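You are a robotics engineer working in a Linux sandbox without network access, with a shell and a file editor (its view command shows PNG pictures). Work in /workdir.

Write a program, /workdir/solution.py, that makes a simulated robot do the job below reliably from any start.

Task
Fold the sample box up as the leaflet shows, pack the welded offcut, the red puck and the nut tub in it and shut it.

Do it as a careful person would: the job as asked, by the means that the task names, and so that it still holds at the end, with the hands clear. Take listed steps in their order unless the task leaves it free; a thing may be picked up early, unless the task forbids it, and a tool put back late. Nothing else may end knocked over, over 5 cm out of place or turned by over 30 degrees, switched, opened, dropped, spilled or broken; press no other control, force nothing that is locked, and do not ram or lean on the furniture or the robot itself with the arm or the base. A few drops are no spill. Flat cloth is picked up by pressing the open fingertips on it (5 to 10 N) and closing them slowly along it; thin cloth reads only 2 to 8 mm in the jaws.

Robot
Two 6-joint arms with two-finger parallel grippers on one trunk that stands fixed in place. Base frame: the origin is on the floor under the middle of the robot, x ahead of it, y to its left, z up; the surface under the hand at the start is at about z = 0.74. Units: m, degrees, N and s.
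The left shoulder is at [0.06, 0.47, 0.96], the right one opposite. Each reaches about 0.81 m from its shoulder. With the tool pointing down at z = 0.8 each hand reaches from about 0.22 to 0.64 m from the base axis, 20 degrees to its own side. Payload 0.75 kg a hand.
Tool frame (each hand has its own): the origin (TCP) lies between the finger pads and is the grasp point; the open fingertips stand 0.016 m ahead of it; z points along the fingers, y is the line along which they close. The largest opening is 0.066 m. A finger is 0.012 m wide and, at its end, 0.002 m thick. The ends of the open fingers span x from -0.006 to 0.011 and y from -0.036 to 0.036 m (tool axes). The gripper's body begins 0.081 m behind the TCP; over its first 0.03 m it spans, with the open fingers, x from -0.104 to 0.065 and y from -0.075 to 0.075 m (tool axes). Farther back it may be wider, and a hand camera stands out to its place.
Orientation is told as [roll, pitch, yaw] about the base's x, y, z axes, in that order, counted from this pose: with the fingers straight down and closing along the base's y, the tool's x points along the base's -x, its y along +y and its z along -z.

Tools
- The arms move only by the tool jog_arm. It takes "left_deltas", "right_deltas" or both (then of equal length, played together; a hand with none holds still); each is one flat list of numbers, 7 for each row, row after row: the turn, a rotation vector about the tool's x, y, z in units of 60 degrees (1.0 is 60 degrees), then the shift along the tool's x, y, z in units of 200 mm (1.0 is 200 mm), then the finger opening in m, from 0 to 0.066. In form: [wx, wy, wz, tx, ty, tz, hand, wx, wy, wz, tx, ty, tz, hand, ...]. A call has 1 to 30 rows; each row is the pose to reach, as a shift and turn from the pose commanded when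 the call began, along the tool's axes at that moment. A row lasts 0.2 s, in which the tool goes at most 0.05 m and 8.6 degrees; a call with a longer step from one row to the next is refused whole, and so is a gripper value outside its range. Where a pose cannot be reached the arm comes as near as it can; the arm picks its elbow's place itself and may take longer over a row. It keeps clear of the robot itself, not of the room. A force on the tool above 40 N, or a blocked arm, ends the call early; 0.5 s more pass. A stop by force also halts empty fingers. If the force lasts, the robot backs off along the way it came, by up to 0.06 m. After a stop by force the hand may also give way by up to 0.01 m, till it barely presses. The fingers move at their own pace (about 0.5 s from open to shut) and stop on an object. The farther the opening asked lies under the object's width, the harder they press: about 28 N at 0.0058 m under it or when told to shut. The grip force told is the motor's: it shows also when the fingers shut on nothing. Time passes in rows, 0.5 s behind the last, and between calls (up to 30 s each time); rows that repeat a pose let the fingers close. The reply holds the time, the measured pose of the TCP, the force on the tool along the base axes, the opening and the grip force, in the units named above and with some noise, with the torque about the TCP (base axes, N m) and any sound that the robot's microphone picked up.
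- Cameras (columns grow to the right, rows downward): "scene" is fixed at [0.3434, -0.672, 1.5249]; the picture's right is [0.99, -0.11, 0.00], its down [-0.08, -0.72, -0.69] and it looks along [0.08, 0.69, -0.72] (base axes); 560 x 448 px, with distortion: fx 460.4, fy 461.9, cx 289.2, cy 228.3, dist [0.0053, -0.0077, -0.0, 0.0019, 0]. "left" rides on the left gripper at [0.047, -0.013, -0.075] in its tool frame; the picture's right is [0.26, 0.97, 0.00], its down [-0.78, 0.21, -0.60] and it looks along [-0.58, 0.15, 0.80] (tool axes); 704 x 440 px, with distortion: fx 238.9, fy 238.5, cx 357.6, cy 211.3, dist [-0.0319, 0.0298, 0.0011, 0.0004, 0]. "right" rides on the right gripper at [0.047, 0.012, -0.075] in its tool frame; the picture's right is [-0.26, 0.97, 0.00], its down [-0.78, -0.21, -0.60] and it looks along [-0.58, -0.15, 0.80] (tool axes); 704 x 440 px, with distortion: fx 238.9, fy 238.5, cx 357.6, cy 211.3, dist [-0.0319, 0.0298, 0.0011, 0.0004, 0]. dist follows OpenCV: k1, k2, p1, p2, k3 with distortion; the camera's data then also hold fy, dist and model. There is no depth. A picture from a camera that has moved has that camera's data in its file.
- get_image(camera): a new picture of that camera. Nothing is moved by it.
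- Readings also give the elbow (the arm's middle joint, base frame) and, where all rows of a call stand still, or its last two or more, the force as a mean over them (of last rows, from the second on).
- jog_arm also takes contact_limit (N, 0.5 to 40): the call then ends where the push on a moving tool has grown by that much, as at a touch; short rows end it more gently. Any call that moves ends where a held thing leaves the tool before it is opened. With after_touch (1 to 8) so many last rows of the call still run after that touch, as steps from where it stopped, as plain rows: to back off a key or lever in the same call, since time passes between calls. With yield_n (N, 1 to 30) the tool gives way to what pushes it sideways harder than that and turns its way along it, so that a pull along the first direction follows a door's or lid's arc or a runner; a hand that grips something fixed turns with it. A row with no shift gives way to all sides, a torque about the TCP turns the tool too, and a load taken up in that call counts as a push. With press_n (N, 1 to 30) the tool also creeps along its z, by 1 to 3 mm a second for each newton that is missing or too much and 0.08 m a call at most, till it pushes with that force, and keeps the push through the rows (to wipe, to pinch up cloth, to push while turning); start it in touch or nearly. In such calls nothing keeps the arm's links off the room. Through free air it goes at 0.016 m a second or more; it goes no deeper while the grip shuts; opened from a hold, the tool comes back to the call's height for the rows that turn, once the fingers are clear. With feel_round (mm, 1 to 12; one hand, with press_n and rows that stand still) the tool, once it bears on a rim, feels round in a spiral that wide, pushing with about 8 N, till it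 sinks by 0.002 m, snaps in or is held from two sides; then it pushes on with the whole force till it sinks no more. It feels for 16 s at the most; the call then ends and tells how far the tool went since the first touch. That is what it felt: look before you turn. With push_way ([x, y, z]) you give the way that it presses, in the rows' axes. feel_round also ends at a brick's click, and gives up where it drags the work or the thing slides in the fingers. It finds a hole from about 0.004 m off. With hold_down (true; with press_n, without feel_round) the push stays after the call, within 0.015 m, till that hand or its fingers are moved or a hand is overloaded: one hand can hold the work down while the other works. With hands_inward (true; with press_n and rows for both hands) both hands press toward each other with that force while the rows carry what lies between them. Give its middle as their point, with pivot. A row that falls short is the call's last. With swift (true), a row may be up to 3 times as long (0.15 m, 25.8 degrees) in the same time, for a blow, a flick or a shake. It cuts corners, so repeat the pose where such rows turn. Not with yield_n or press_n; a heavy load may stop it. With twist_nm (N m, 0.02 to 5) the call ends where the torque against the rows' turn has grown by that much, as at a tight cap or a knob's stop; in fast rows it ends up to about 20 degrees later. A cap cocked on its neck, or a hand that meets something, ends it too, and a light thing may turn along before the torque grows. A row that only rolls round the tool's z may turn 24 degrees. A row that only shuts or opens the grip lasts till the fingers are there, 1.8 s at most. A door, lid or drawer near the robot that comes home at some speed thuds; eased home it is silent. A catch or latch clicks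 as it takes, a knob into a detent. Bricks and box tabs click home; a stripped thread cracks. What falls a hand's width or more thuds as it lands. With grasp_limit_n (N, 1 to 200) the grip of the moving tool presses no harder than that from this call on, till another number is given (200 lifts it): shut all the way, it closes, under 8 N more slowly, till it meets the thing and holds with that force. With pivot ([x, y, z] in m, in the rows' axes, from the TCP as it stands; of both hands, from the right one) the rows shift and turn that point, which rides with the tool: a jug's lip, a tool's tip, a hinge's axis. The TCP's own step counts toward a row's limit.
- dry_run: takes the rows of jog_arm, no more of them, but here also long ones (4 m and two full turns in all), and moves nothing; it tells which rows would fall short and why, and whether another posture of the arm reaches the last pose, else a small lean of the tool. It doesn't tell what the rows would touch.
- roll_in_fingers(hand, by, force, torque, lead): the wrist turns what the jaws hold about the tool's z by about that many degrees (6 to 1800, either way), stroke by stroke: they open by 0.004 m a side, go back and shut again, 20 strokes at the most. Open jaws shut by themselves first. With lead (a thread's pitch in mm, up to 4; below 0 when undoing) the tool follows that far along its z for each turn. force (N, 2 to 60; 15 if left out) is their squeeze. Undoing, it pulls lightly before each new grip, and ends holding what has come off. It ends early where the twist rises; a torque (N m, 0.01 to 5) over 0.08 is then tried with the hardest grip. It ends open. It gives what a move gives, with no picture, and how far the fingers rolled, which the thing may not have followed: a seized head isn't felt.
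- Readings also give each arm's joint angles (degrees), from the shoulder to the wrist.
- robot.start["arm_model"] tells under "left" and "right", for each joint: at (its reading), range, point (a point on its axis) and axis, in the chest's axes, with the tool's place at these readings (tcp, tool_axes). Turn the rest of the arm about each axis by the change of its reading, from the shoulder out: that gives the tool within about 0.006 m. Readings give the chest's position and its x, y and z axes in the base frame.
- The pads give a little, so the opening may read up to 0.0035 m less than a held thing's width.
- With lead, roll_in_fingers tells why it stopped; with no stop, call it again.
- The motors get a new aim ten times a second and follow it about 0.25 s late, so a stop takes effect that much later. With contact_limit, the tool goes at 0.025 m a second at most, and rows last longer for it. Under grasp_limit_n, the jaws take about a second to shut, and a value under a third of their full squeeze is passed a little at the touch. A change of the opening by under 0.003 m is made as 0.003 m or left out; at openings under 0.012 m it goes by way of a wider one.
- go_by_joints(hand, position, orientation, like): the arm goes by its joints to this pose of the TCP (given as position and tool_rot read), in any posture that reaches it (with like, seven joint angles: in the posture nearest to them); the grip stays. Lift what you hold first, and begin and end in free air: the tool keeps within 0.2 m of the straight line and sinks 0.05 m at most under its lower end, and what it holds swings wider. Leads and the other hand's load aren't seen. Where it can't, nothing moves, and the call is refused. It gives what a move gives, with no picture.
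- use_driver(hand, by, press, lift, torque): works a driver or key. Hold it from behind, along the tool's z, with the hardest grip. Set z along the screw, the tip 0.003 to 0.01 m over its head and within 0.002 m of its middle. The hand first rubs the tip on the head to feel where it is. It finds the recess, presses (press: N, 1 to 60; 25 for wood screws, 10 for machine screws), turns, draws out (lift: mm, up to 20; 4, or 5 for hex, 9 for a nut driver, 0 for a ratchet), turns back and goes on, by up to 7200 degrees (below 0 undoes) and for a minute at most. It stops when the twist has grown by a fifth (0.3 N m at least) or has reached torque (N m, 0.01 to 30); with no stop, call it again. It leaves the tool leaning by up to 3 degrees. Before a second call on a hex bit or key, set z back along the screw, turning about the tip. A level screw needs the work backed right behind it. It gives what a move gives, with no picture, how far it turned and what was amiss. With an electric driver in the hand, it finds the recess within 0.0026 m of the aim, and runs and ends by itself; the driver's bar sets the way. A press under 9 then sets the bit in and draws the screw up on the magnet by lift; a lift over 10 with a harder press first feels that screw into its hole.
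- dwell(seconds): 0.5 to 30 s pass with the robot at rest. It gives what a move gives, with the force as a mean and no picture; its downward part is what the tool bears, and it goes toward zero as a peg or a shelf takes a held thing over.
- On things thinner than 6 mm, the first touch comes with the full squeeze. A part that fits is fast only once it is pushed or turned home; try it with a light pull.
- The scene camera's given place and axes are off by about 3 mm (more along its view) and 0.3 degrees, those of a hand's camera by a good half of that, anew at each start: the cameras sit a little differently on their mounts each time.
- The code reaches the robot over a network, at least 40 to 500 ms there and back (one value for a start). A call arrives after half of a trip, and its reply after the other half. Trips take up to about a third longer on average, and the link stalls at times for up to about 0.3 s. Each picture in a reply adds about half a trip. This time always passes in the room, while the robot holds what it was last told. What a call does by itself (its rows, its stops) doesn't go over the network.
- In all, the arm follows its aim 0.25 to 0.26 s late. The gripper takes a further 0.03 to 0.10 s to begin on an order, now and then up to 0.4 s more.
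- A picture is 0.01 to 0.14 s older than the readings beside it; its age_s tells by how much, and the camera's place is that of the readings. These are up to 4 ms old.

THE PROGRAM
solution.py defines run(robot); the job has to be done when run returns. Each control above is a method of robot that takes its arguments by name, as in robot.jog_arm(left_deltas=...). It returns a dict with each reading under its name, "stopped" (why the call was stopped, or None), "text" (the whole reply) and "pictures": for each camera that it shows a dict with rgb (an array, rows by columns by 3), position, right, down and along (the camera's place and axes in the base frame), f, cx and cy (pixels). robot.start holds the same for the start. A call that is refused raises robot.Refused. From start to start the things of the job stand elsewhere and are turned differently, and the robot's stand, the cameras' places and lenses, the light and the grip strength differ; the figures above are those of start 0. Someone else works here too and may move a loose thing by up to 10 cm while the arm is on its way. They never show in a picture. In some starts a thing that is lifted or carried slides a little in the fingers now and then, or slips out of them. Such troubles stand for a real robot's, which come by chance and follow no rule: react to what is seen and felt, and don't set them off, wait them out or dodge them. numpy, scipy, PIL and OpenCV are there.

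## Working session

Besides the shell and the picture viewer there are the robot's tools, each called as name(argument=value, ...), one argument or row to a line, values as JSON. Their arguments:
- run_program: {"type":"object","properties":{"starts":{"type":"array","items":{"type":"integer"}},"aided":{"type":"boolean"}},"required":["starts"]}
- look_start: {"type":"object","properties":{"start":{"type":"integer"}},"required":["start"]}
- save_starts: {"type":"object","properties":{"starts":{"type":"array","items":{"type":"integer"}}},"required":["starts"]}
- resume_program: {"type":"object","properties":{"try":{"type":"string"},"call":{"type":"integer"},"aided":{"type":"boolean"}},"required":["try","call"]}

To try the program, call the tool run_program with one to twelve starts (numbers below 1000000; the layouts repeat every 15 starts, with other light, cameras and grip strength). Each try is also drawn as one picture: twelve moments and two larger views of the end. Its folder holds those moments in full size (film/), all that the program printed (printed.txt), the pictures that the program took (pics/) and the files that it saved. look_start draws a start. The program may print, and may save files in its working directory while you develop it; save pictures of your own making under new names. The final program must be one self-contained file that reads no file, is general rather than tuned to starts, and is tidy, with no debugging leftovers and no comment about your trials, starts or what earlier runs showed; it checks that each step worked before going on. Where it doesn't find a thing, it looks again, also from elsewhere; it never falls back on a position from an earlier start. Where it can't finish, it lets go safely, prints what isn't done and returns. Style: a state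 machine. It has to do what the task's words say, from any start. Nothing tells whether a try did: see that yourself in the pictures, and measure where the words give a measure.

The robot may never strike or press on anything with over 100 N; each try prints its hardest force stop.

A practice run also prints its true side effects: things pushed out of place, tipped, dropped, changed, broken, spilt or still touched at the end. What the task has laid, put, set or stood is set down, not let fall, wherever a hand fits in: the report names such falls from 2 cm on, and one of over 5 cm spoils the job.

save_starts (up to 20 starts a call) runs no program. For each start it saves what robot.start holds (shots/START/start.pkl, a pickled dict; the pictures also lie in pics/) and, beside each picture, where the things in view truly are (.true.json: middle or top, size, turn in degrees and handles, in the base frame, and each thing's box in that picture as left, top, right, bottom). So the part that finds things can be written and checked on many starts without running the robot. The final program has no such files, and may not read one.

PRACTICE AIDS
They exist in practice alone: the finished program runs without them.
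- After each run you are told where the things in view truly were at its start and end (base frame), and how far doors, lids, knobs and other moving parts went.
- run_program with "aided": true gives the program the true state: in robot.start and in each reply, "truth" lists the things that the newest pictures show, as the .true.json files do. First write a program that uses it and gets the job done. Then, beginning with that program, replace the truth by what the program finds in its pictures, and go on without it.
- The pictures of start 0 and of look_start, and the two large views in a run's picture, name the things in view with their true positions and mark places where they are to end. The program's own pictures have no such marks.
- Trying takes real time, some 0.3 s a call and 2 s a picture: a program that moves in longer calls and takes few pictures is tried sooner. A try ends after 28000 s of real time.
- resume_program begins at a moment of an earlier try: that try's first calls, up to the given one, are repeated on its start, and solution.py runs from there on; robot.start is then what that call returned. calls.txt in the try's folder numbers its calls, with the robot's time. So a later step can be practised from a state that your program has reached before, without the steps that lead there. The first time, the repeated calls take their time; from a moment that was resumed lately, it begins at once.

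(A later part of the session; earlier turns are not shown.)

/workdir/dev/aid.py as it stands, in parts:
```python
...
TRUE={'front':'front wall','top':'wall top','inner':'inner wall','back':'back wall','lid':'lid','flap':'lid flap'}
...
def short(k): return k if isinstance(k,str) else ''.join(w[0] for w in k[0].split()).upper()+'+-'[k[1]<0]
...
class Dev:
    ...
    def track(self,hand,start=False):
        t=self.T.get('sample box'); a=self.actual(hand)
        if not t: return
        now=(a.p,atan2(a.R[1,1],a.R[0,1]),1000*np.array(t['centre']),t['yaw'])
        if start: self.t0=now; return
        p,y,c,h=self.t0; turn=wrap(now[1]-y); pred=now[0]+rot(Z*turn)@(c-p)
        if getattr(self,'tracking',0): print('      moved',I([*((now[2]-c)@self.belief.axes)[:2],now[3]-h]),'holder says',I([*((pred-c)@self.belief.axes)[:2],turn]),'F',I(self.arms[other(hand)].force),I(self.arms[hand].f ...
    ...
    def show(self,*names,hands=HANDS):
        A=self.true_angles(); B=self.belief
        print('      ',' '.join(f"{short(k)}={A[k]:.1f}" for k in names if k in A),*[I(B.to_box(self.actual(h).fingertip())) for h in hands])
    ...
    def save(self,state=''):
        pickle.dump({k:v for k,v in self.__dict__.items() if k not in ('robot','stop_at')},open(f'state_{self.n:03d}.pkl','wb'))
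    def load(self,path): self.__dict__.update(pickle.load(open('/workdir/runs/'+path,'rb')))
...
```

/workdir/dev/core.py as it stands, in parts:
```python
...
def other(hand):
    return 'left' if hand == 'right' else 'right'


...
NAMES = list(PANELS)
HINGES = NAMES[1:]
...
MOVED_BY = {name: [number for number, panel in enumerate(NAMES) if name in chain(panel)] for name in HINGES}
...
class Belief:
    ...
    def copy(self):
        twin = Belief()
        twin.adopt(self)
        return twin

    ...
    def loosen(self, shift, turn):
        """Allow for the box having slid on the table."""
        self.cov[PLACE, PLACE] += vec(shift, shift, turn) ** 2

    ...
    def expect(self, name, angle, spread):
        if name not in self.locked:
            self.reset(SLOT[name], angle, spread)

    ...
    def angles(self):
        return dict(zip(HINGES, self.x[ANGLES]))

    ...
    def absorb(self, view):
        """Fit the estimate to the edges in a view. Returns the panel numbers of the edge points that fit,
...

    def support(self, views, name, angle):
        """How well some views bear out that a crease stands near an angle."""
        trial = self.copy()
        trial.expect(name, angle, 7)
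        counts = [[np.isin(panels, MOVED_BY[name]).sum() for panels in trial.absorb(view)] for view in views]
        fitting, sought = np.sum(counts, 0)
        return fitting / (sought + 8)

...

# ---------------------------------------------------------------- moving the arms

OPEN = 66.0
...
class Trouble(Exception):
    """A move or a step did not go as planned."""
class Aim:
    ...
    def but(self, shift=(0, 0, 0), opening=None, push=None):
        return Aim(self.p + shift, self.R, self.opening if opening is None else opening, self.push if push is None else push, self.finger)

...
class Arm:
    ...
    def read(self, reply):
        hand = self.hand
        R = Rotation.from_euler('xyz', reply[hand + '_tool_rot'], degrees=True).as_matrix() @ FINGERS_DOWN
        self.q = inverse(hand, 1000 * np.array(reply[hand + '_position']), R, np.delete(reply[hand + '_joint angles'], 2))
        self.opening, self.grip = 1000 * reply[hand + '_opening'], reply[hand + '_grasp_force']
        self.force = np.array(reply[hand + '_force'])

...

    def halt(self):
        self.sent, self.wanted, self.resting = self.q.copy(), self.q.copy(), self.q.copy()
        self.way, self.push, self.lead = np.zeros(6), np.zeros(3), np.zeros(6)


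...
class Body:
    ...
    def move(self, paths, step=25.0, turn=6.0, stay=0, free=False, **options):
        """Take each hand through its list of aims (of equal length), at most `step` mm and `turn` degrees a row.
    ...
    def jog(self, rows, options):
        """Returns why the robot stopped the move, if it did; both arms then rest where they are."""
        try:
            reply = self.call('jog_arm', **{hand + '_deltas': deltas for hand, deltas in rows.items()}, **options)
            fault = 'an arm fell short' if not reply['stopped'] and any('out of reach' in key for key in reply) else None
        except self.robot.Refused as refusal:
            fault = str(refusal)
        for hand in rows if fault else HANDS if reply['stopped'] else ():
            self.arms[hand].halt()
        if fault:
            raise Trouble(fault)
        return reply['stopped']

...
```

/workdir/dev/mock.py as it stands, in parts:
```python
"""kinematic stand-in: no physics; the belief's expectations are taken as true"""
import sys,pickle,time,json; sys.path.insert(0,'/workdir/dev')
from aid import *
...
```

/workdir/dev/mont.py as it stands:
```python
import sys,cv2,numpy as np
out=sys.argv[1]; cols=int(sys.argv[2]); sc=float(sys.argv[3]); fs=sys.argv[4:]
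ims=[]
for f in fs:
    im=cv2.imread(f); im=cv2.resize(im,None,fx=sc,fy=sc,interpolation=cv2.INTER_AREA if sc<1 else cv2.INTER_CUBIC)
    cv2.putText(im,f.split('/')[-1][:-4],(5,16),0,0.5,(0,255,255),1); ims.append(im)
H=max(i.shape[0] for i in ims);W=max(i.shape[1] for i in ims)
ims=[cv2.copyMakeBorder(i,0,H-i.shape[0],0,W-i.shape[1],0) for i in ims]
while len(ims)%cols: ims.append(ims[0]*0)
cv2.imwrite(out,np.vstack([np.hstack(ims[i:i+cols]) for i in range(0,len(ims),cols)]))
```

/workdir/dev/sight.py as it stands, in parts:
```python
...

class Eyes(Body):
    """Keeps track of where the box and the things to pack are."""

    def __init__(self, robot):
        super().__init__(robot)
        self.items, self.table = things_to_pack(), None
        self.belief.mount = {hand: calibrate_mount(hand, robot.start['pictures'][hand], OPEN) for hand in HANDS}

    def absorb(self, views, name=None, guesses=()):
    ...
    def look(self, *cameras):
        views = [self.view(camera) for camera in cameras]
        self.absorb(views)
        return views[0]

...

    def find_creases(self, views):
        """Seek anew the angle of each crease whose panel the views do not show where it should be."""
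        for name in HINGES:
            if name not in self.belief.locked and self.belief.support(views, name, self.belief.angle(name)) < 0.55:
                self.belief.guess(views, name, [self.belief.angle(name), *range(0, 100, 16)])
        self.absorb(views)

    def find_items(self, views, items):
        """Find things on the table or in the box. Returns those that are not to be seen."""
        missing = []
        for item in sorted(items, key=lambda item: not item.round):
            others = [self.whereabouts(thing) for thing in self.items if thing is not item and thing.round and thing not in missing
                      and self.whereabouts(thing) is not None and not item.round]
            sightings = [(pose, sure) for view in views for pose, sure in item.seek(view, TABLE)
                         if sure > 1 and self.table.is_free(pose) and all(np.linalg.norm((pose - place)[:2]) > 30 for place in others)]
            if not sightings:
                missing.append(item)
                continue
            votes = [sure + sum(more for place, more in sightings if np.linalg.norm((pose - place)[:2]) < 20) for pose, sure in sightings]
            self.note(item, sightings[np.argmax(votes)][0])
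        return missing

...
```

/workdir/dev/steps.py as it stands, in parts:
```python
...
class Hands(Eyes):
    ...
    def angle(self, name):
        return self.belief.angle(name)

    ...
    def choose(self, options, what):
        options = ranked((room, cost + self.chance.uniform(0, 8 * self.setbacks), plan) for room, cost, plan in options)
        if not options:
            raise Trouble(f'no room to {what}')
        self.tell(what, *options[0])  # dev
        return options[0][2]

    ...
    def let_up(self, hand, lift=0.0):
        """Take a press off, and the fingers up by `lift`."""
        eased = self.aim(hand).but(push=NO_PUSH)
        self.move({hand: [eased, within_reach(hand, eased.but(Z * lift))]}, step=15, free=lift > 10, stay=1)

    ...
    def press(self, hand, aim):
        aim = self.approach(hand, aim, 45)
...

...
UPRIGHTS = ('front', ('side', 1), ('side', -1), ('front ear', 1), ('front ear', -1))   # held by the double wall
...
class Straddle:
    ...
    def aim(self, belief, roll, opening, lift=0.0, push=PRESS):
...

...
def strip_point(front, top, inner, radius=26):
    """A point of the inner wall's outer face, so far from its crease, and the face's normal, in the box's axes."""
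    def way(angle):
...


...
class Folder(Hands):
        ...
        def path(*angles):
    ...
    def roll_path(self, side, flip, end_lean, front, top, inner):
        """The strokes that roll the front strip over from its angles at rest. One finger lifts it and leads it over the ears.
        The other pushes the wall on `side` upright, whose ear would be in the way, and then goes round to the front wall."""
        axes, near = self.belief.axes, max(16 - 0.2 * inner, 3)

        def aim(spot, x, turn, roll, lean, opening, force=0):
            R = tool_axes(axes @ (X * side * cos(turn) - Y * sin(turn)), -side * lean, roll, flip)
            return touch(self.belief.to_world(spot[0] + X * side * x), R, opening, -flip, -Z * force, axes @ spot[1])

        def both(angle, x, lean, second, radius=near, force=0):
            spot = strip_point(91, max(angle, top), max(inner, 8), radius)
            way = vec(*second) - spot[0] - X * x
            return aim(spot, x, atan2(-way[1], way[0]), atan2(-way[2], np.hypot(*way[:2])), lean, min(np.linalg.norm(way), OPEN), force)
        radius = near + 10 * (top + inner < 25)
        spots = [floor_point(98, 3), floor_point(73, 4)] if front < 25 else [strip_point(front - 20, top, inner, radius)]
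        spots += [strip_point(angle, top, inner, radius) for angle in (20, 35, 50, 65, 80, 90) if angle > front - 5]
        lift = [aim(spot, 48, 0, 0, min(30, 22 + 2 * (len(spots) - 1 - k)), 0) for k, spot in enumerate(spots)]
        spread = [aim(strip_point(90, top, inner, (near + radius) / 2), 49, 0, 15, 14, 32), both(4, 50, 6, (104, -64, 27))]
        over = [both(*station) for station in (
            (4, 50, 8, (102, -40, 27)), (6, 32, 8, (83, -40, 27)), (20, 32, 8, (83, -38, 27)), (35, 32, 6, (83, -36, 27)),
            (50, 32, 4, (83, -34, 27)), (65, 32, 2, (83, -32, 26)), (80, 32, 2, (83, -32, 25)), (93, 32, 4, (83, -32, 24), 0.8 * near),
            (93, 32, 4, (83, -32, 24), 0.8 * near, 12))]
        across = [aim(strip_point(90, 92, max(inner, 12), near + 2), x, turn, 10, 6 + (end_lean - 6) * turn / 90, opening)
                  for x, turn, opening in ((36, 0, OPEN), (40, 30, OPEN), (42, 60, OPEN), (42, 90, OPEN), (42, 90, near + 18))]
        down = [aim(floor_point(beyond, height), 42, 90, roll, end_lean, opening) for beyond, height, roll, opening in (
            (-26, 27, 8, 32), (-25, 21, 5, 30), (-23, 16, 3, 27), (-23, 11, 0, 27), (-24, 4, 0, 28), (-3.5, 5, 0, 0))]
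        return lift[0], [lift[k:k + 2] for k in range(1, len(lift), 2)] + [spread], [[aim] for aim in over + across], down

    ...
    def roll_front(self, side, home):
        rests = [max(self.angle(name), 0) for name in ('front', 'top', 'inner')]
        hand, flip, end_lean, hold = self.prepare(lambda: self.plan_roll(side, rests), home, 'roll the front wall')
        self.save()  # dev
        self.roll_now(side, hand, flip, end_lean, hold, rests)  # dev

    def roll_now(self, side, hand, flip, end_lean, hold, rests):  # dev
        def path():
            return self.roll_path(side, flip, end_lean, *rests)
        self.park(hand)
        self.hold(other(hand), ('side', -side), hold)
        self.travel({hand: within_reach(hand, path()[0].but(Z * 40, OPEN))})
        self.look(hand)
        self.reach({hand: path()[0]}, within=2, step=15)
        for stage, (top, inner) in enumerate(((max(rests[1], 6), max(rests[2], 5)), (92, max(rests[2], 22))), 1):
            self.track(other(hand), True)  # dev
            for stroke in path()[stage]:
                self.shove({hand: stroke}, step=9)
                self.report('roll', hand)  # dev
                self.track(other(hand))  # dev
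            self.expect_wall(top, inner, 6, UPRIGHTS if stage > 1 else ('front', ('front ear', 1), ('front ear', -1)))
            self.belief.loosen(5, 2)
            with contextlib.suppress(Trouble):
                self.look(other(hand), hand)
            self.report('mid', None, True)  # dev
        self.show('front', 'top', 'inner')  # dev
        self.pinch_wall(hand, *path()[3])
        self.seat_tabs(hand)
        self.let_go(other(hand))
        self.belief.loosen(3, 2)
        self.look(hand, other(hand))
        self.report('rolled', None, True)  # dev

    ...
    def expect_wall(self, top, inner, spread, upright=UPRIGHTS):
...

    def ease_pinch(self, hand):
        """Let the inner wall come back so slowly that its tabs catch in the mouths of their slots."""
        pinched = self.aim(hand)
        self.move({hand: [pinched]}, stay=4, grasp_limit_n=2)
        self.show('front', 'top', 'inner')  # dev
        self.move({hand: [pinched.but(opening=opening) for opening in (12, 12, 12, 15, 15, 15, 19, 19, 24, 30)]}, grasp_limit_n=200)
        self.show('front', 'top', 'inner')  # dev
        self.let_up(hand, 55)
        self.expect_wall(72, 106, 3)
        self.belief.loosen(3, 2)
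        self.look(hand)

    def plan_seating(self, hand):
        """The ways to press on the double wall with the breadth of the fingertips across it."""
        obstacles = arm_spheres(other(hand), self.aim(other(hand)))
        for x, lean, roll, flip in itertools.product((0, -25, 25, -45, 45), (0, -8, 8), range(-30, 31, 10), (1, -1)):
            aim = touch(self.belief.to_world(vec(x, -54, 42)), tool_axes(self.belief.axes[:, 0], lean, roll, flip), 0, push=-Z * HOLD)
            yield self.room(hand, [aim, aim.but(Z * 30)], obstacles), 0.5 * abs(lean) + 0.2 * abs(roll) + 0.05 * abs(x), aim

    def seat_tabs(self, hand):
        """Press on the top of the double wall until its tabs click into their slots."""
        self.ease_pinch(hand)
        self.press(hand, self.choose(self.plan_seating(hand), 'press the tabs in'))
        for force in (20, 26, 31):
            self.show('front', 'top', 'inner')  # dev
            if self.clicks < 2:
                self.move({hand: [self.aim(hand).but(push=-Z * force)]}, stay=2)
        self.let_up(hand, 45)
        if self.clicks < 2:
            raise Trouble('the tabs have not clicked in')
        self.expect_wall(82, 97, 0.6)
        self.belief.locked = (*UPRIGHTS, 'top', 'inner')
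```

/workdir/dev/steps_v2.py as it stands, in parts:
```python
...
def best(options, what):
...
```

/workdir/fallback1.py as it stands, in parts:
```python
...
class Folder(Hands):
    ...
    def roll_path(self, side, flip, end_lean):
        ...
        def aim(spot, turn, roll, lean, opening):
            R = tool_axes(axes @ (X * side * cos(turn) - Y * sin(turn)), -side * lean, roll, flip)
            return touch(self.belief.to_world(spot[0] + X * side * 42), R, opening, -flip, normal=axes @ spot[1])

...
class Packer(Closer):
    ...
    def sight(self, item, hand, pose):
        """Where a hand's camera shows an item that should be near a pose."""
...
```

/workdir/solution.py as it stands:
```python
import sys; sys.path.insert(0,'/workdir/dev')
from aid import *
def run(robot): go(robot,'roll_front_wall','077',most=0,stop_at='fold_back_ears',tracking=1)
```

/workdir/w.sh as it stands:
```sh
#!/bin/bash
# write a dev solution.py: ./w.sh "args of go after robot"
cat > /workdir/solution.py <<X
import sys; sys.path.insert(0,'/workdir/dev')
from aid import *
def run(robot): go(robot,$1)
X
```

```bash
cd /workdir; for d in 078_start54 079_start59; do echo $d; grep -v '^ *$' runs/$d/printed.txt | awk '/> roll the/{f=1} f' | cut -c1-130; done
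```

```text
078_start54
  > roll the front wall room 21: l -1 0 [-84 35 8][0 -5 -9]
[404] pinched: S-=89 |r e[0 1 3] o2
[411] roll: front=18 |l e[-2 -14 -4] o0
      moved [-1 2 0] holder says [-1 1 0] F [-6 11 -7] [-1 -1 16]
[412] roll: front=46 top=8 inner=7 box[416 -18 742 175] |l e[-7 6 8] o0
      moved [-5 9 2] holder says [-6 6 1] F [2 1 -9] [-1 -4 16]
[413] roll: front=70 FE-=88 |l e[7 5 -2] o0
      moved [-5 9 3] holder says [-6 6 1] F [-8 12 2] [0 -3 15]
[414] roll: front=78 FE+=85 |l e[1 2 0] o0
      moved [-5 9 3] holder says [-6 6 1] F [-8 11 1] [0 -2 15]
[415] roll: front=81 |l e[0 -3 0] o65
      moved [-5 9 2] holder says [-6 6 1] F [2 0 5] [0 -3 15]
[417] mid: OFF[2 -1 1]
[418] roll: front=91 FE+=93 FE-=94 |l e[4 2 -1] o65
      moved [0 0 0] holder says [0 0 0] F [-6 15 5] [-1 -2 15]
[419] roll: top=12 S+=81 FE+=98 FE-=108 |l e[7 4 0] o65
      moved [0 0 0] holder says [0 0 0] F [-10 14 7] [1 -2 14]
[420] roll: top=20 inner=11 S+=84 FE+=105 |l e[5 1 -1] o62
      moved [0 -1 0] holder says [0 0 0] F [-1 -10 -4] [1 -2 14]
[421] roll: top=29 S+=93 |l e[0 -2 -1] o60
      moved [-1 -1 0] holder says [-1 0 0] F [-14 21 9] [1 -3 14]
[422] roll: top=49 |l e[0 0 -2] o58
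      moved [-1 0 0] holder says [-1 1 0] F [-14 21 8] [-4 -6 13]
[423] roll: top=60 FE-=104 |l e[0 0 0] o55
      moved [-2 1 0] holder says [-2 1 0] F [-14 20 6] [-5 -5 13]
[424] roll: top=64 inner=18 FE-=101 |l e[-1 0 2] o55
      moved [-2 1 0] holder says [-2 1 0] F [-15 22 8] [-3 -6 14]
[425] roll: top=68 inner=22 FE-=92 |l e[-1 3 3] o54
      moved [-2 1 0] holder says [-2 1 0] F [-9 11 10] [-3 -4 13]
[426] roll: top=72 |l e[-1 2 3] o54
      moved [-2 1 0] holder says [-2 1 0] F [0 -4 16] [-2 -4 13]
[427] roll: inner=15 FE+=90 |l e[-6 -1 6] o66
      moved [-2 1 0] holder says [-2 2 0] F [4 -12 1] [-2 -5 14]
[428] roll: S+=88 |l e[-8 -2 6] o66
      moved [-2 1 0] holder says [-2 1 0] F [9 -12 -1] [-2 -4 14]
[429] roll: top=67 |l e[-7 -2 8] o66
      moved [-2 1 0] holder says [-2 1 0] F [-3 6 4] [-1 -4 13]
[430] roll: top=90 |l e[-3 0 -1] o66
      moved [-2 1 0] holder says [-2 1 0] F [-6 10 7] [-1 -4 14]
[431] roll: FE+=95 |l e[0 -1 -1] o33
      moved [-1 0 0] holder says [-2 1 0] F [-6 11 5] [-1 -4 14]
[433] mid: inner=15(20) FE+=95(89) OFF[3 -2 0]
       front=90.7 top=92.4 inner=14.8 [45 -52 32] [-83 36 8]
[434] roll: top=96 S+=90 |l e[3 3 2] o33
[435] roll: inner=34 |l e[2 2 1] o30
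   !! 436 stopped in row 1 (left hand): the held thing left the tool; the commanded pose is now the measured one
[437] roll: inner=43 FE+=90 |l e[1 1 1] o26
[438] roll: |l e[0 1 7] o26
[439] roll: low: front=88 inner=57 |l e[-3 -1 1] o28
[441] roll: shut: top=70 inner=110 S+=88 S-=92 box[421 -18 745 174] |l e[-4 0 3] o8
       front=89.9 top=70.1 inner=109.9 [38 -57 9] [-86 37 8]
       front=89.2 top=70.9 inner=104.4 [37 -56 10] [-85 36 8]
   look 445 0.62 0.84
  > press the tabs in room 31: [25 -54 42][-2 0 -10]
   look 448 0.10 0.71
[452] pressed: front=47 top=56 inner=57 S+=80 FE+=77 FE-=86 |l e[-1 -2 0] o0
       front=47.2 top=56.4 inner=56.7 [24 -56 43] [-88 51 8]
       front=39.2 top=60.3 inner=56.7 [23 -61 40] [-88 51 8]
       front=22.4 top=69.7 inner=55.3 [23 -69 33] [-88 51 8]
roll_front_wall: the tabs have not clicked in
== give_up n=456 t=831 cpu=9
Not done: roll front wall, and what follows it.
079_start59
  > roll the front wall room 22: r 1 -10 [84 35 8][0 -5 -9]
[353] pinched: S+=90 |l e[2 2 -1] o2
[359] roll: front=18 |r e[0 -14 -5] o0
      moved [0 2 0] holder says [1 1 0] F [-5 -11 -7] [0 0 13]
[360] roll: front=44 top=10 inner=8 FE+=86 box[421 17 741 7] |r e[5 3 7] o0
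      moved [4 8 -1] holder says [5 5 0] F [1 -4 -7] [0 2 13]
[361] roll: front=69 FE-=80 |r e[-4 4 -3] o0
      moved [3 9 -2] holder says [4 6 -1] F [-9 -11 2] [1 2 14]
[362] roll: front=77 FE+=88 S-=69 FE-=84 |r e[-2 0 -1] o0
      moved [3 9 -2] holder says [4 6 -1] F [-10 -12 2] [2 2 14]
[363] roll: front=84 top=6 inner=5 FE-=87 |r e[0 0 1] o64
      moved [3 9 -2] holder says [4 6 -1] F [3 2 3] [0 2 14]
[365] mid: OFF[1 2 -1]
[366] roll: front=91 top=10 FE+=91 FE-=93 |r e[-4 1 -1] o64
      moved [0 0 0] holder says [0 0 0] F [-6 -16 4] [2 2 14]
[367] roll: top=15 inner=11 FE+=108 S-=81 FE-=99 |r e[-7 5 -1] o64
      moved [0 0 0] holder says [0 0 0] F [-10 -18 8] [1 2 13]
[368] roll: top=22 S-=84 FE-=105 |r e[-4 0 0] o62
      moved [1 -1 1] holder says [1 0 0] F [1 9 -6] [2 2 12]
[369] roll: top=33 FE+=105 S-=93 |r e[1 -1 -1] o60
      moved [1 0 1] holder says [1 0 0] F [-12 -20 7] [2 1 13]
[370] roll: top=49 |r e[0 -1 -1] o57
      moved [2 0 1] holder says [1 0 0] F [-12 -20 6] [2 2 13]
[371] roll: top=61 FE+=101 |r e[1 0 0] o56
      moved [2 0 1] holder says [2 0 0] F [-12 -20 8] [2 2 13]
[372] roll: top=65 inner=18 FE+=98 |r e[1 0 2] o55
      moved [2 0 0] holder says [2 0 0] F [-13 -20 8] [2 2 13]
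[373] roll: top=69 inner=22 FE+=90 |r e[1 2 4] o54
      moved [2 0 0] holder says [2 0 0] F [-11 -17 10] [1 2 13]
[374] roll: |r e[1 3 3] o54
      moved [2 0 0] holder says [2 0 0] F [4 9 15] [2 1 12]
[375] roll: top=74 inner=17 FE-=90 |r e[6 -1 5] o66
      moved [2 0 0] holder says [2 0 0] F [7 13 0] [1 2 14]
[376] roll: S-=88 |r e[6 -1 5] o66
      moved [2 0 0] holder says [2 0 0] F [9 12 0] [1 1 14]
[377] roll: top=77 |r e[0 2 4] o66
      moved [2 0 0] holder says [2 0 0] F [9 13 -2] [0 1 14]
[378] roll: |r e[-2 2 3] o66
      moved [2 0 1] holder says [1 0 0] F [3 4 0] [2 2 13]
[379] roll: top=86 FE-=100 |r e[-2 0 0] o34
      moved [2 0 1] holder says [2 0 0] F [-9 -11 7] [1 2 14]
[381] mid: FE-=100(89) OFF[1 2 0]
       front=90.7 top=85.7 inner=18.4 [83 36 7] [-47 -51 33]
[382] roll: top=97 FE-=94 |r e[-1 3 1] o31
[383] roll: inner=26 |r e[0 3 3] o31
   !! 384 stopped in row 1 (right hand): the held thing left the tool; the commanded pose is now the measured one
[385] roll: inner=39 FE-=90 |r e[0 2 3] o27
[386] roll: |r e[2 1 8] o27
[387] roll: low: inner=52 |r e[3 0 4] o26
[389] roll: shut: top=71 inner=109 |r e[4 0 4] o8
       front=89.7 top=74.1 inner=106.1 [84 38 7] [-38 -56 10]
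       front=89.3 top=77.8 inner=100.8 [83 38 7] [-37 -55 11]
  > press the tabs in room 31: [-25 -54 42][2 0 -10]
   !! 398 {'heard': 'click, click'}
[398] pressed: top=81 inner=98 |r e[1 -2 -1] o0
       front=89.2 top=80.8 inner=97.9 [83 36 7] [-24 -56 41]
       front=89.2 top=80.8 inner=97.9 [83 36 7] [-24 -56 41]
       front=89.2 top=80.8 inner=97.9 [83 36 7] [-24 -56 41]
[403] rolled:
== fold_back_ears n=403 t=765 cpu=8
```

```bash
cd /workdir; ls runs/078_start54/look_4[34]*.jpg runs/079_start59/look_3[89]*.jpg; python3 dev/mont.py /tmp/m.png 3 0.7 runs/078_start54/look_{432,445,448}.jpg runs/079_start59/look_{364,380,393}.jpg
```

```text
runs/078_start54/look_432.jpg
runs/078_start54/look_433.jpg
runs/078_start54/look_445.jpg
runs/078_start54/look_448.jpg
runs/079_start59/look_380.jpg
runs/079_start59/look_381.jpg
runs/079_start59/look_393.jpg
runs/079_start59/look_396.jpg
```

View /tmp/m.png

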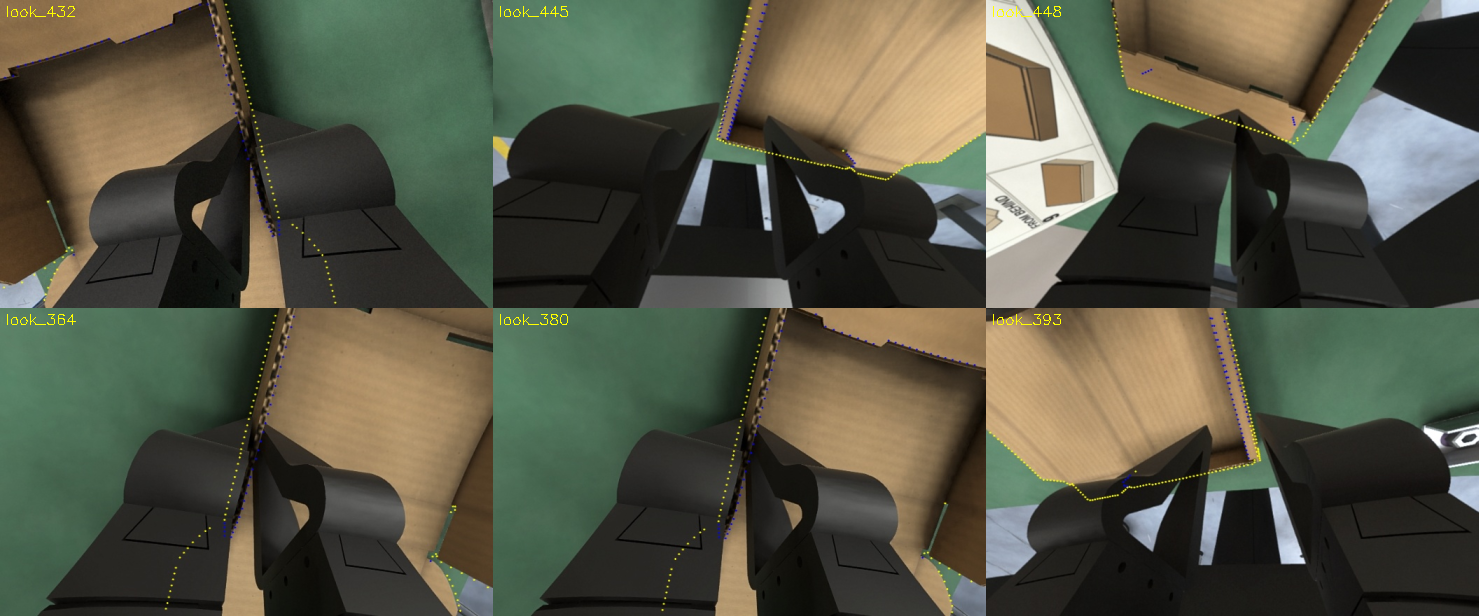

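```bash
cd /workdir; python3 - <<'X'
p='dev/steps.py'; s=open(p).read()
a=s.index("            (4, 50, 8, (102, -40, 27))"); b=s.index("        across = [aim(strip_point(90, 92")
s=s[:a]+"""            (4, 50, 8, (102, -40, 27)), (6, 32, 8, (82, -40, 27)), (20, 32, 8, (82, -38, 27)), (35, 32, 6, (85, -36, 27)),
            (50, 33, 4, (86, -34, 27)), (65, 35, 2, (95, -32, 27)), (80, 37, 2, (100, -32, 26)), (93, 38, 4, (102, -32, 25)))]
"""+s[b:]
s=s.replace("""        def both(angle, x, lean, second, radius=near, force=0):
            spot = strip_point(91, max(angle, top), max(inner, 8), radius)""","""        def both(angle, x, lean, second):
            spot = strip_point(91, max(angle, top), max(inner, 8), near)""").replace("min(np.linalg.norm(way), OPEN), force)","min(np.linalg.norm(way), OPEN))")
s=s.replace("def aim(spot, x, turn, roll, lean, opening, force=0):","def aim(spot, x, turn, roll, lean, opening):").replace("R, opening, -flip, -Z * force, axes @ spot[1])","R, opening, -flip, normal=axes @ spot[1])")
s=s.replace("((36, 0, OPEN), (40, 30, OPEN), (42, 60, OPEN)","((40, 30, OPEN), (42, 60, OPEN)")
s=s.replace("""        pinched = self.aim(hand)
        self.move({hand: [pinched]}, stay=4, grasp_limit_n=2)
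""","""        pinched = self.aim(hand).but(push=-Z * 10)
        self.move({hand: [pinched]}, stay=1)
        self.show('front', 'top', 'inner')  # dev
        self.move({hand: [pinched]}, stay=5, grasp_limit_n=2)
""")
open(p,'w').write(s)
p='dev/core.py'; s=open(p).read()
s=s.replace("""    def halt(self):
        self.sent, self.wanted, self.resting = self.q.copy(), self.q.copy(), self.q.copy()
        self.way, self.push, self.lead = np.zeros(6), np.zeros(3), np.zeros(6)
""","""    def halt(self, overloaded):
        self.sent, self.wanted, self.resting = self.q.copy(), self.q.copy(), self.q.copy()
        self.way, self.push, self.lead = np.zeros(6), np.zeros(3), self.lead * (not overloaded)
""").replace("            self.arms[hand].halt()\n","            self.arms[hand].halt(bool(fault) or 'force' in reply['stopped'])\n")
open(p,'w').write(s)
X
./w.sh "'roll_front_wall','077',most=0,stop_at='fold_back_ears'"
```

```text
(no output)
```

resume_program(
  try="077_start54",
  call=363,
  aided=true,
)

```text
start 54: the program ran to its end; ended at 826 s after 90 calls; force stops 0; side effects: none; picture: runs/080_start54/film.png
truly, at the start (base frame, m): sample box middle [0.453, 0.092, 0.741], turned -162.0 degrees; welded offcut middle [0.422, -0.229, 0.751], turned -126.0 degrees; sample box inside top [0.454, 0.091, 0.743], turned -162.0 degrees; red puck middle [0.487, -0.407, 0.75], turned -43.0 degrees; nut tub middle [0.321, 0.301, 0.753], turned 2.0 degrees; sample box wall top middle [0.422, 0.187, 0.741], turned to -0.0 degrees (shut 90.0, open 0.0); sample box inner wall middle [0.415, 0.208, 0.741], turned to 0.0 degrees (shut 90.0, open 0.0); sample box front wall middle [0.429, 0.166, 0.741], turned to -0.0 degrees (shut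 90.0, open 0.0); sample box right front ear middle [0.331, 0.135, 0.741], turned to -0.0 degrees (shut 90.0, open 0.0); sample box right side middle [0.356, 0.06, 0.741], turned to 0.0 degrees (shut 90.0, open 0.0); sample box left front ear middle [0.526, 0.199, 0.741], turned to 0.0 degrees (shut 90.0, open 0.0); sample box left side middle [0.551, 0.125, 0.741], turned to 0.0 degrees (shut 90.0, open 0.0); sample box back wall middle [0.478, 0.019, 0.741], turned to -0.0 degrees (shut 90.0, open 0.0); sample box right back ear middle [0.38, -0.013, 0.741], turned to 0.0 degrees (shut 90.0, open 0.0); sample box right lid wing middle [0.413, -0.082, 0.741], turned to 0.0 degrees (shut 90.0, open 0.0); sample box left back ear middle [0.574, 0.051, 0.741], turned to 0.0 degrees (shut 90.0, open 0.0)
truly, at the end (base frame, m): sample box middle [0.419, -0.017, 0.741], turned 172.0 degrees; welded offcut middle [0.46, -0.299, 0.751], turned -130.0 degrees; sample box inside top [0.419, -0.018, 0.743], turned 172.0 degrees; nut tub middle [0.321, 0.301, 0.753], turned 2.0 degrees; sample box left side middle [0.502, -0.029, 0.76], turned to 90.0 degrees (shut 90.0, open 0.0); sample box left back ear middle [0.491, -0.105, 0.76], turned to 0.3 degrees (shut 90.0, open 0.0); sample box wall top middle [0.427, 0.039, 0.779], turned to 81.9 degrees (shut 90.0, open 0.0); sample box inner wall middle [0.427, 0.035, 0.761], turned to 96.9 degrees (shut 90.0, open 0.0); sample box front wall middle [0.428, 0.042, 0.76], turned to 89.2 degrees (shut 90.0, open 0.0); sample box left front ear middle [0.488, 0.03, 0.76], turned to 89.5 degrees (shut 90.0, open 0.0); sample box back wall middle [0.408, -0.094, 0.742], turned to 0.0 degrees (shut 90.0, open 0.0); sample box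 right side middle [0.336, -0.004, 0.76], turned to 88.2 degrees (shut 90.0, open 0.0); sample box left lid wing middle [0.489, -0.181, 0.744], turned to 8.7 degrees (shut 90.0, open 0.0); sample box lid middle [0.397, -0.165, 0.742], turned to -0.0 degrees (shut 90.0, open 0.0); sample box right back ear middle [0.324, -0.08, 0.76], turned to 0.4 degrees (shut 90.0, open 0.0); sample box lid flap middle [0.387, -0.233, 0.742], turned to 0.1 degrees (shut 90.0, open 0.0)
truly, parts that move: sample box wall top turns from 90 (shut) to 0 (open) degrees: -0 at the start, -1.2 to 98.3 on the way, 81.9 at the end; sample box inner wall turns from 90 (shut) to 0 (open) degrees: 0 at the start, -1.2 to 109 on the way, 96.9 at the end; sample box front wall turns from 90 (shut) to 0 (open) degrees: -0 at the start, -0 to 91.5 on the way, 89.2 at the end; sample box right front ear turns from 90 (shut) to 0 (open) degrees: -0 at the start, -0 to 103.1 on the way, 89.4 at the end; sample box right side turns from 90 (shut) to 0 (open) degrees: 0 at the start, 0 to 92.6 on the way, 88.2 at the end; sample box left front ear turns from 90 (shut) to 0 (open) degrees: 0 at the start, 0 to 104 on the way, 89.5 at the end; sample box left side turns from 90 (shut) to 0 (open) degrees: 0 at the start, 0 to 90.2 on the way, 90 at the end; sample box back wall turns from 90 (shut) to 0 (open) degrees: -0 at the start, -0.1 to 0.2 on the way, 0 at the end
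```

```bash
cd /workdir; cat > r.sh <<'X'
#!/bin/bash
# the roll part of the newest N runs
for d in $(ls -d runs/* | tail -${1:-1}); do echo $d; grep -v '^ *$' $d/printed.txt | awk '/> roll the/{f=1} /== fold_back_ears/{f=0} f' | sed 's/roll: //; s/^\[[0-9]*\] //' | cut -c1-${2:-110}; done
X
chmod +x r.sh; ./r.sh
```

```text
runs/080_start54
  > roll the front wall room 22: l -1 -10 [-84 35 8][0 -5 -9]
pinched: S-=90 |r e[-1 -1 2] o2
front=17 |l e[-2 -15 -5] o0
front=46 top=9 inner=8 box[420 -20 741 174] |l e[-7 6 9] o0
front=69 FE-=88 |l e[5 3 -2] o0
front=78 FE+=85 |l e[2 2 0] o0
front=82 top=6 |l e[0 -3 0] o65
mid: OFF[1 -2 0]
front=92 top=10 FE+=94 FE-=104 |l e[5 3 -1] o65
S+=87 FE+=103 |l e[6 4 1] o62
top=17 inner=11 |l e[4 1 0] o62
top=26 S+=93 |l e[-3 -3 1] o63
top=44 |l e[-3 -2 -1] o59
top=54 |l e[-8 -1 2] o62
top=61 |l e[-10 -2 6] o66
top=74 FE+=99 FE-=100 |l e[-5 2 5] o66
top=82 S+=88 FE+=95 FE-=92 |l e[2 2 4] o66
top=86 inner=8 |l e[5 3 3] o65
front=88 FE+=91 |l e[4 4 4] o65
top=95 S+=92 FE+=101 |l e[3 4 0] o33
mid: top=95(89) inner=10(18) FE+=101(89) OFF[2 -3 -1]
       front=86.2 top=95.4 inner=10.4 [48 -48 33] [-83 34 8]
inner=15 |l e[3 4 5] o33
top=89 inner=28 |l e[3 4 8] o33
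top=98 inner=44 FE+=90 |l e[-2 2 -1] o28
inner=54 |l e[-3 -1 0] o28
low: inner=58 |l e[-2 -1 -1] o28
shut: top=71 inner=109 S+=88 |l e[-4 -4 1] o8
       front=89.9 top=71.5 inner=108.8 [38 -60 7] [-83 34 7]
   !! 440 {'heard': 'click, click'}
       front=89.4 top=82.0 inner=98.6 [39 -60 4] [-82 34 7]
       front=89.4 top=82.1 inner=98.5 [39 -70 4] [-83 34 7]
  > press the tabs in room 31: [25 -54 42][-2 0 -10]
pressed: top=82 inner=97 |l e[0 -2 -1] o0
       front=89.2 top=81.9 inner=96.9 [25 -56 41] [-83 34 7]
       front=89.2 top=81.9 inner=96.9 [25 -56 41] [-83 34 7]
       front=89.2 top=81.9 inner=96.9 [25 -56 41] [-83 34 7]
rolled:
```

```bash
cd /workdir; cat > /tmp/a.py <<'X'
import sys,glob; sys.path.insert(0,'/workdir/dev')
from aid import *
for f in sorted(glob.glob('runs/07*/printed.txt')):
    for m in re.finditer(r'\[(\d+)\] recovered',open(f).read()):
        p=f.replace('printed.txt',f'look_{int(m[1]):03d}.pkl')
        if os.path.exists(p):
            d=pickle.load(open(p,'rb')); print(p,len(d['views']),{short(k):round(d['truth'][t]['now']) for k,t in TRUE.items() if t in d['truth'] and abs(d['truth'][t]['now'])>4})
X
python3 /tmp/a.py; nproc
```

```text
runs/074_start16/look_639.pkl 5 {'front': 89, 'top': 82, 'inner': 96, 'back': 41, 'flap': 52, 'S+': 88, 'FE+': 90, 'BE+': 94, 'W+': 94, 'S-': 90, 'FE-': 90, 'BE-': 98, 'W-': 90}
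runs/074_start16/look_665.pkl 5 {'front': 89, 'top': 82, 'inner': 96, 'back': 41, 'flap': 52, 'S+': 88, 'FE+': 90, 'BE+': 94, 'W+': 94, 'S-': 90, 'FE-': 90, 'BE-': 98, 'W-': 90}
runs/074_start17/look_222.pkl 5 {'S+': 40, 'FE+': 71, 'W+': 9, 'S-': 71, 'W-': 8}
runs/074_start17/look_400.pkl 5 {'front': 52, 'top': 55, 'inner': 34, 'S+': 74, 'FE+': 75, 'W+': 9, 'S-': 72, 'FE-': 82, 'W-': 8}
runs/074_start17/look_422.pkl 5 {'front': 51, 'top': 55, 'inner': 34, 'S+': 74, 'FE+': 75, 'W+': 9, 'S-': 72, 'FE-': 82, 'W-': 8}
runs/077_start49/look_376.pkl 5 {'front': 53, 'top': 56, 'inner': 20, 'S+': 75, 'FE+': 82, 'W+': 10, 'S-': 73, 'FE-': 84, 'W-': 8}
runs/077_start54/look_070.pkl 5 {'FE+': 78}
runs/077_start54/look_102.pkl 5 {'FE+': 78}
runs/077_start54/look_459.pkl 5 {'front': 52, 'top': 33, 'inner': 67, 'S+': 72, 'FE+': 79, 'W+': 9, 'S-': 69, 'FE-': 85, 'W-': 9}
runs/077_start55/look_066.pkl 5 {'FE+': 80}
runs/077_start59/look_378.pkl 5 {'front': 51, 'top': 13, 'S+': 75, 'FE+': 82, 'W+': 8, 'S-': 70, 'FE-': 75, 'W-': 10}
2
```

```bash
cd /workdir; cat > /tmp/a.py <<'X'
import sys,glob; sys.path.insert(0,'/workdir/dev')
from aid import *
class E(Eyes):
    def __init__(s): pass
    def saw(s,v,t,sh): s.sh=sh
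def load(p):
    d=pickle.load(open('runs/'+p,'rb'))
    for v in d['views']: v.rgb=v.rgb.astype(np.float32)
    return d,{k:d['truth'][t]['now'] for k,t in TRUE.items() if t in d['truth']}
def score(B,views,angles,panels):
    t=B.copy()
    for k,a in angles.items(): t.expect(k,a,7)
    f,s=np.sum([[np.isin(p,panels).sum() for p in t.absorb(v)] for v in views],0)
    return f,s,[round(t.angle(k)) for k in angles]
for p in ['074_start17/look_400.pkl','077_start49/look_376.pkl','077_start54/look_459.pkl','077_start59/look_378.pkl']:
    d,A=load(p); B=d['belief']; V=d['views']
    print(p,[round(A[k]) for k in ('front','top','inner')])
    B.expect('top',76,7);B.expect('inner',38,7)
    print('  front',[(a,*score(B,V,{'front':a},[NAMES.index('front')])) for a in (10,30,50,70,89)])
    B.expect('front',51,3); t=time.time()
    print('  ',[(a,*score(B,V,{'top':a[0],'inner':a[1]},MOVED_BY['top'])) for a in ((0,0),(18,5),(36,10),(52,22),(55,57),(30,62),(72,106))],time.time()-t)
X
python3 /tmp/a.py; python3 dev/mont.py /tmp/m.png 3 0.7 runs/077_start49/look_{366,367,368,370,371,372,373,374,375,376}.jpg 2>&1 | tail -1; ls runs/077_start49/look_3[67]*
```

```text
074_start17/look_400.pkl [52, 55, 34]
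  front [(10, 6, 97, [5]), (30, 143, 157, [51]), (50, 143, 157, [51]), (70, 142, 158, [51]), (89, 5, 167, [94])]
   [((0, 0), 183, 289, [14, 12]), ((18, 5), 255, 363, [30, 3]), ((36, 10), 244, 348, [31, 4]), ((52, 22), 376, 385, [62, 23]), ((55, 57), 411, 470, [33, 61]), ((30, 62), 373, 464, [29, 65]), ((72, 106), 243, 260, [65, 110])] 4.20933985710144
077_start49/look_376.pkl [53, 56, 20]
  front [(10, 1, 74, [-1]), (30, 87, 90, [52]), (50, 87, 90, [52]), (70, 108, 118, [52]), (89, 25, 127, [90])]
   [((0, 0), 26, 191, [0, 0]), ((18, 5), 55, 210, [7, 1]), ((36, 10), 135, 206, [28, 17]), ((52, 22), 286, 290, [58, 20]), ((55, 57), 216, 226, [57, 53]), ((30, 62), 268, 297, [27, 54]), ((72, 106), 252, 259, [66, 109])] 4.0597217082977295
077_start54/look_459.pkl [52, 33, 67]
  front [(10, 1, 72, [-6]), (30, 33, 113, [44]), (50, 124, 140, [54]), (70, 125, 142, [54]), (89, 29, 157, [89])]
   [((0, 0), 27, 189, [-3, -4]), ((18, 5), 188, 272, [27, -2]), ((36, 10), 165, 249, [29, 13]), ((52, 22), 259, 274, [44, 39]), ((55, 57), 285, 288, [39, 61]), ((30, 62), 390, 396, [26, 67]), ((72, 106), 167, 255, [61, 118])] 4.014588356018066
077_start59/look_378.pkl [51, 13, 1]
  front [(10, 0, 95, [5]), (30, 61, 120, [50]), (50, 62, 120, [50]), (70, 16, 128, [67]), (89, 14, 111, [89])]
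   [((0, 0), 170, 271, [-2, -5]), ((18, 5), 279, 290, [8, 8]), ((36, 10), 279, 290, [11, 6]), ((52, 22), 98, 281, [48, 21]), ((55, 57), 102, 269, [54, 58]), ((30, 62), 104, 277, [35, 68]), ((72, 106), 137, 300, [69, 108])] 3.589956521987915

runs/077_start49/look_360.jpg
runs/077_start49/look_360.pkl
runs/077_start49/look_370.jpg
runs/077_start49/look_371.jpg
runs/077_start49/look_373.jpg
runs/077_start49/look_374.jpg
runs/077_start49/look_376.jpg
runs/077_start49/look_376.pkl
runs/077_start49/look_378.jpg
runs/077_start49/look_378.pkl
```

```bash
cd /workdir; python3 - <<'X'
p='dev/core.py'; s=open(p).read()
a=s.index("    def support(self, views"); b=s.index("# ---------------------------------------------------------------- moving the arms")
s=s[:a]+'''    def try_angles(self, views, angles, panels):
        """Fit a copy to some views, starting from some creases' angles. Returns how many
        edge points of some panels fit, how many were looked for, and the copy."""
        trial = self.copy()
        for name, angle in angles.items():
            trial.expect(name, angle, 7)
        counts = [[np.isin(found, panels).sum() for found in trial.absorb(view)] for view in views]
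        return *np.sum(counts, 0), trial

    def guess(self, views, name, angles):
        """Expect a crease near the one of some angles that the views bear out best."""
        def support(angle):
            fitting, sought, _ = self.try_angles(views, {name: angle}, MOVED_BY[name])
            return fitting / (sought + 8)
        self.expect(name, max(angles, key=support), 7)


'''+s[b:]
open(p,'w').write(s)
p='dev/sight.py'; s=open(p).read()
a=s.index("    def find_creases(self"); b=s.index("    def find_items(self")
s=s[:a]+'''    def find_creases(self, views):
        """Seek the creases' angles anew, from the base outward; the two at the top of the front wall go together."""
        for name in HINGES:
            if name in self.belief.locked or name == 'inner':
                continue
            names, panels = (('top', 'inner'), MOVED_BY[name]) if name == 'top' else ((name,), [NAMES.index(name)])
            trials = [self.belief.try_angles(views, {crease: self.belief.angle(crease) for crease in names}, panels)]
            if name == 'top' or trials[0][0] < 0.8 * trials[0][1] + 10:
                guesses = STRIP_SHAPES if name == 'top' else [(angle,) for angle in range(0, 100, 18)]
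                trials += [self.belief.try_angles(views, dict(zip(names, guess)), panels) for guess in guesses]
            scores = [3 * fitting - 2 * sought + 8 * (number == 0) for number, (fitting, sought, _) in enumerate(trials)]
            for crease in names:
                self.belief.expect(crease, trials[np.argmax(scores)][2].angle(crease), 3)
        self.absorb(views)

'''+s[b:]
s=s.replace('''class Eyes(Body):''','''STRIP_SHAPES = ((0, 0), (18, 5), (36, 10), (52, 22), (55, 57), (30, 62), (72, 106))   # angles of the top and the inner wall


class Eyes(Body):''')
open(p,'w').write(s)
p='dev/steps.py'; s=open(p).read()
a=s.index("    def ease_pinch(self"); b=s.index("    def plan_seating(self")
s=s[:a]+'''    def drag_down(self, hand):
        """Ease the pinch while the hand bears down, so that the fingers drag the inner wall's tabs into their slots."""
        pinched = self.aim(hand)
        for force in (10, 14, 18):
            self.move({hand: [pinched.but(push=-Z * force)]}, stay=1)
            self.show('front', 'top', 'inner')  # dev
            self.move({hand: [pinched.but(push=-Z * force)]}, stay=5, grasp_limit_n=2)
            self.show('front', 'top', 'inner')  # dev
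            if self.clicks >= 2:
                break
            self.move({hand: [pinched.but(opening=13), pinched.but(Z * 7, 13)]}, step=4, stay=1, grasp_limit_n=200)
            self.move({hand: [pinched.but(Z * 7)]}, stay=2)
            self.show('front', 'top', 'inner')  # dev
        self.move({hand: [pinched.but(opening=opening) for opening in (12, 12, 15, 15, 19, 24, 30)]}, grasp_limit_n=200)
        self.let_up(hand, 55)

'''+s[b:]
a=s.index("    def seat_tabs(self")
s=s[:a]+'''    def press_down(self, hand):
        """Press on the top of the double wall until its tabs click into their slots."""
        self.expect_wall(72, 106, 3)
        self.belief.loosen(3, 2)
        self.look(hand)
        self.press(hand, self.choose(self.plan_seating(hand), 'press the tabs in'))
        for force in (20, 26, 31):
            self.show('front', 'top', 'inner')  # dev
            if self.clicks < 2:
                self.move({hand: [self.aim(hand).but(push=-Z * force)]}, stay=2)
        self.let_up(hand, 45)

    def seat_tabs(self, hand):
        self.drag_down(hand)
        if self.clicks < 2:
            self.press_down(hand)
        if self.clicks < 2:
            raise Trouble('the tabs have not clicked in')
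        self.expect_wall(82, 97, 0.6)
        self.belief.locked = (*UPRIGHTS, 'top', 'inner')
'''
s=s.replace("""        self.save()  # dev
        self.roll_now(side, hand, flip, end_lean, hold, rests)  # dev

    def roll_now(self, side, hand, flip, end_lean, hold, rests):  # dev
""","\n").replace("            self.track(other(hand), True)  # dev\n","").replace("                self.track(other(hand))  # dev\n","")
s=s.replace("(92, max(rests[2], 22))","(92, max(rests[2], 14))")
open(p,'w').write(s)
X
cat > /tmp/a.py <<'X'
import sys,glob; sys.path.insert(0,'/workdir/dev')
from aid import *
class E(Eyes):
    def __init__(s): pass
    def saw(s,v,t,sh): s.sh=sh
for p in ['074_start17/look_400.pkl','077_start49/look_376.pkl','077_start54/look_459.pkl','077_start59/look_378.pkl','074_start17/look_222.pkl','074_start16/look_639.pkl']:
    d=pickle.load(open('runs/'+p,'rb'))
    for v in d['views']: v.rgb=v.rgb.astype(np.float32)
    A={k:d['truth'][t]['now'] for k,t in TRUE.items() if t in d['truth']}
    e=E(); e.belief=B=d['belief']
    if A['front']>40 and A['front']<60:
        for k in UPRIGHTS: B.expect(k,89,5)
        B.expect('top',72,5); B.expect('inner',106,5)
    t=time.time(); e.find_creases(d['views'])
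    print(p,round(time.time()-t),e.sh,' '.join(f'{short(k)}={a:.0f}({B.angle(k):.0f})' for k,a in A.items() if abs(a-B.angle(k))>3))
X
python3 /tmp/a.py; ./w.sh "most=3"
```

```text
074_start17/look_400.pkl 39 [0.9638376383763838] top=55(62) inner=34(23) FE+=75(58) S-=72(78) FE-=82(86)
077_start49/look_376.pkl 44 [0.9272882805816938] FE+=82(86) S-=73(76) FE-=84(89)
077_start54/look_459.pkl 41 [0.8452188006482982] front=52(45) top=33(58) inner=67(51) FE+=79(87) W+=9(13) S-=69(74) FE-=85(88)
077_start59/look_378.pkl 51 [0.7236335642802155] top=13(7) inner=1(9) back=-0(87) lid=0(86) W+=8(90) S-=70(77) FE-=75(72) BE-=0(90) W-=10(61)
074_start17/look_222.pkl 46 [0.8221238938053097] front=0(10) top=0(-8) inner=0(-11) back=-0(3) flap=0(-5) S+=40(53) W+=9(25) S-=71(61) FE-=-0(-4) W-=8(14)
074_start16/look_639.pkl 38 [0.965721819380356] top=82(68) inner=96(107) flap=52(56) FE-=90(1) BE-=98(103) W-=90(99)
```

```bash
cd /workdir; python3 - <<'X'
p='dev/sight.py'; s=open(p).read()
a=s.index("    def find_creases(self"); b=s.index("    def find_items(self")
s=s[:a]+'''    def find_creases(self, views):
        """Seek anew the angle of each crease whose panels the views do not show where they should be."""
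        belief = self.belief
        belief.loosen(4, 2)
        for name in HINGES:
            if name in belief.locked or name in ('top', 'inner'):
                continue
            names = ('front', 'top', 'inner') if name == 'front' else (name,)
            trials = [belief.try_angles(views, {crease: belief.angle(crease) for crease in names}, MOVED_BY[name])]
            if trials[0][0] < (0.9 if name == 'front' else 0.6) * trials[0][1] + 5:
                guesses = STRIP_SHAPES if name == 'front' else [(angle,) for angle in range(0, 100, 16)]
                trials += [belief.try_angles(views, dict(zip(names, guess)), MOVED_BY[name]) for guess in guesses]
            scores = [3 * fitting - 2 * sought + 10 * (number == 0) for number, (fitting, sought, _) in enumerate(trials)]
            for crease in names:
                belief.expect(crease, trials[np.argmax(scores)][2].angle(crease), 5)
        self.absorb(views)

'''+s[b:]
s=s.replace("STRIP_SHAPES = ((0, 0), (18, 5), (36, 10), (52, 22), (55, 57), (30, 62), (72, 106))   # angles of the top and the inner wall",
"""# The angles at which the front wall, its top and the inner wall may come to rest.
STRIP_SHAPES = ((4, 0, 0), (28, 0, 0), (51, 5, 3), (51, 32, 8), (51, 54, 22), (51, 30, 62), (51, 56, 57), (28, 56, 57), (89, 78, 100))""")
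open(p,'w').write(s)
X
sed -i "s/,'074_start16\/look_639.pkl'//; s/t=time.time(); e.find/print(' '.join(f'{short(k)}={a:.0f}({B.angle(k):.0f})' for k,a in A.items() if abs(a-B.angle(k))>3),'->'); t=time.time(); e.find/" /tmp/a.py; python3 /tmp/a.py
```

```text
front=52(89) top=55(72) inner=34(106) S+=74(89) FE+=75(89) BE+=-4(-8) S-=72(89) FE-=82(89) ->
074_start17/look_400.pkl 23 [0.9629903774981495] top=55(63) inner=34(23) FE+=75(57) S-=72(77) FE-=82(86)
front=53(89) top=56(72) inner=20(106) S+=75(89) FE+=82(89) W+=10(13) S-=73(89) FE-=84(89) ->
077_start49/look_376.pkl 23 [0.9346866725507502] FE+=82(77) S-=73(76) FE-=84(88)
front=52(89) top=33(72) inner=67(106) S+=72(89) FE+=79(89) W+=9(14) S-=69(89) FE-=85(89) ->
077_start54/look_459.pkl 19 [0.9601181683899557] top=33(26) FE+=79(88) W+=9(14) S-=69(73) FE-=85(88)
front=51(89) top=13(72) inner=1(106) S+=75(89) FE+=82(89) S-=70(89) FE-=75(89) W-=10(14) ->
077_start59/look_378.pkl 15 [0.9540856031128405] top=13(8) inner=1(9) FE+=82(86) FE-=75(90) W-=10(14)
S+=40(33) FE+=71(76) ->
074_start17/look_222.pkl 8 [0.9871023215821152] S-=71(76)
```

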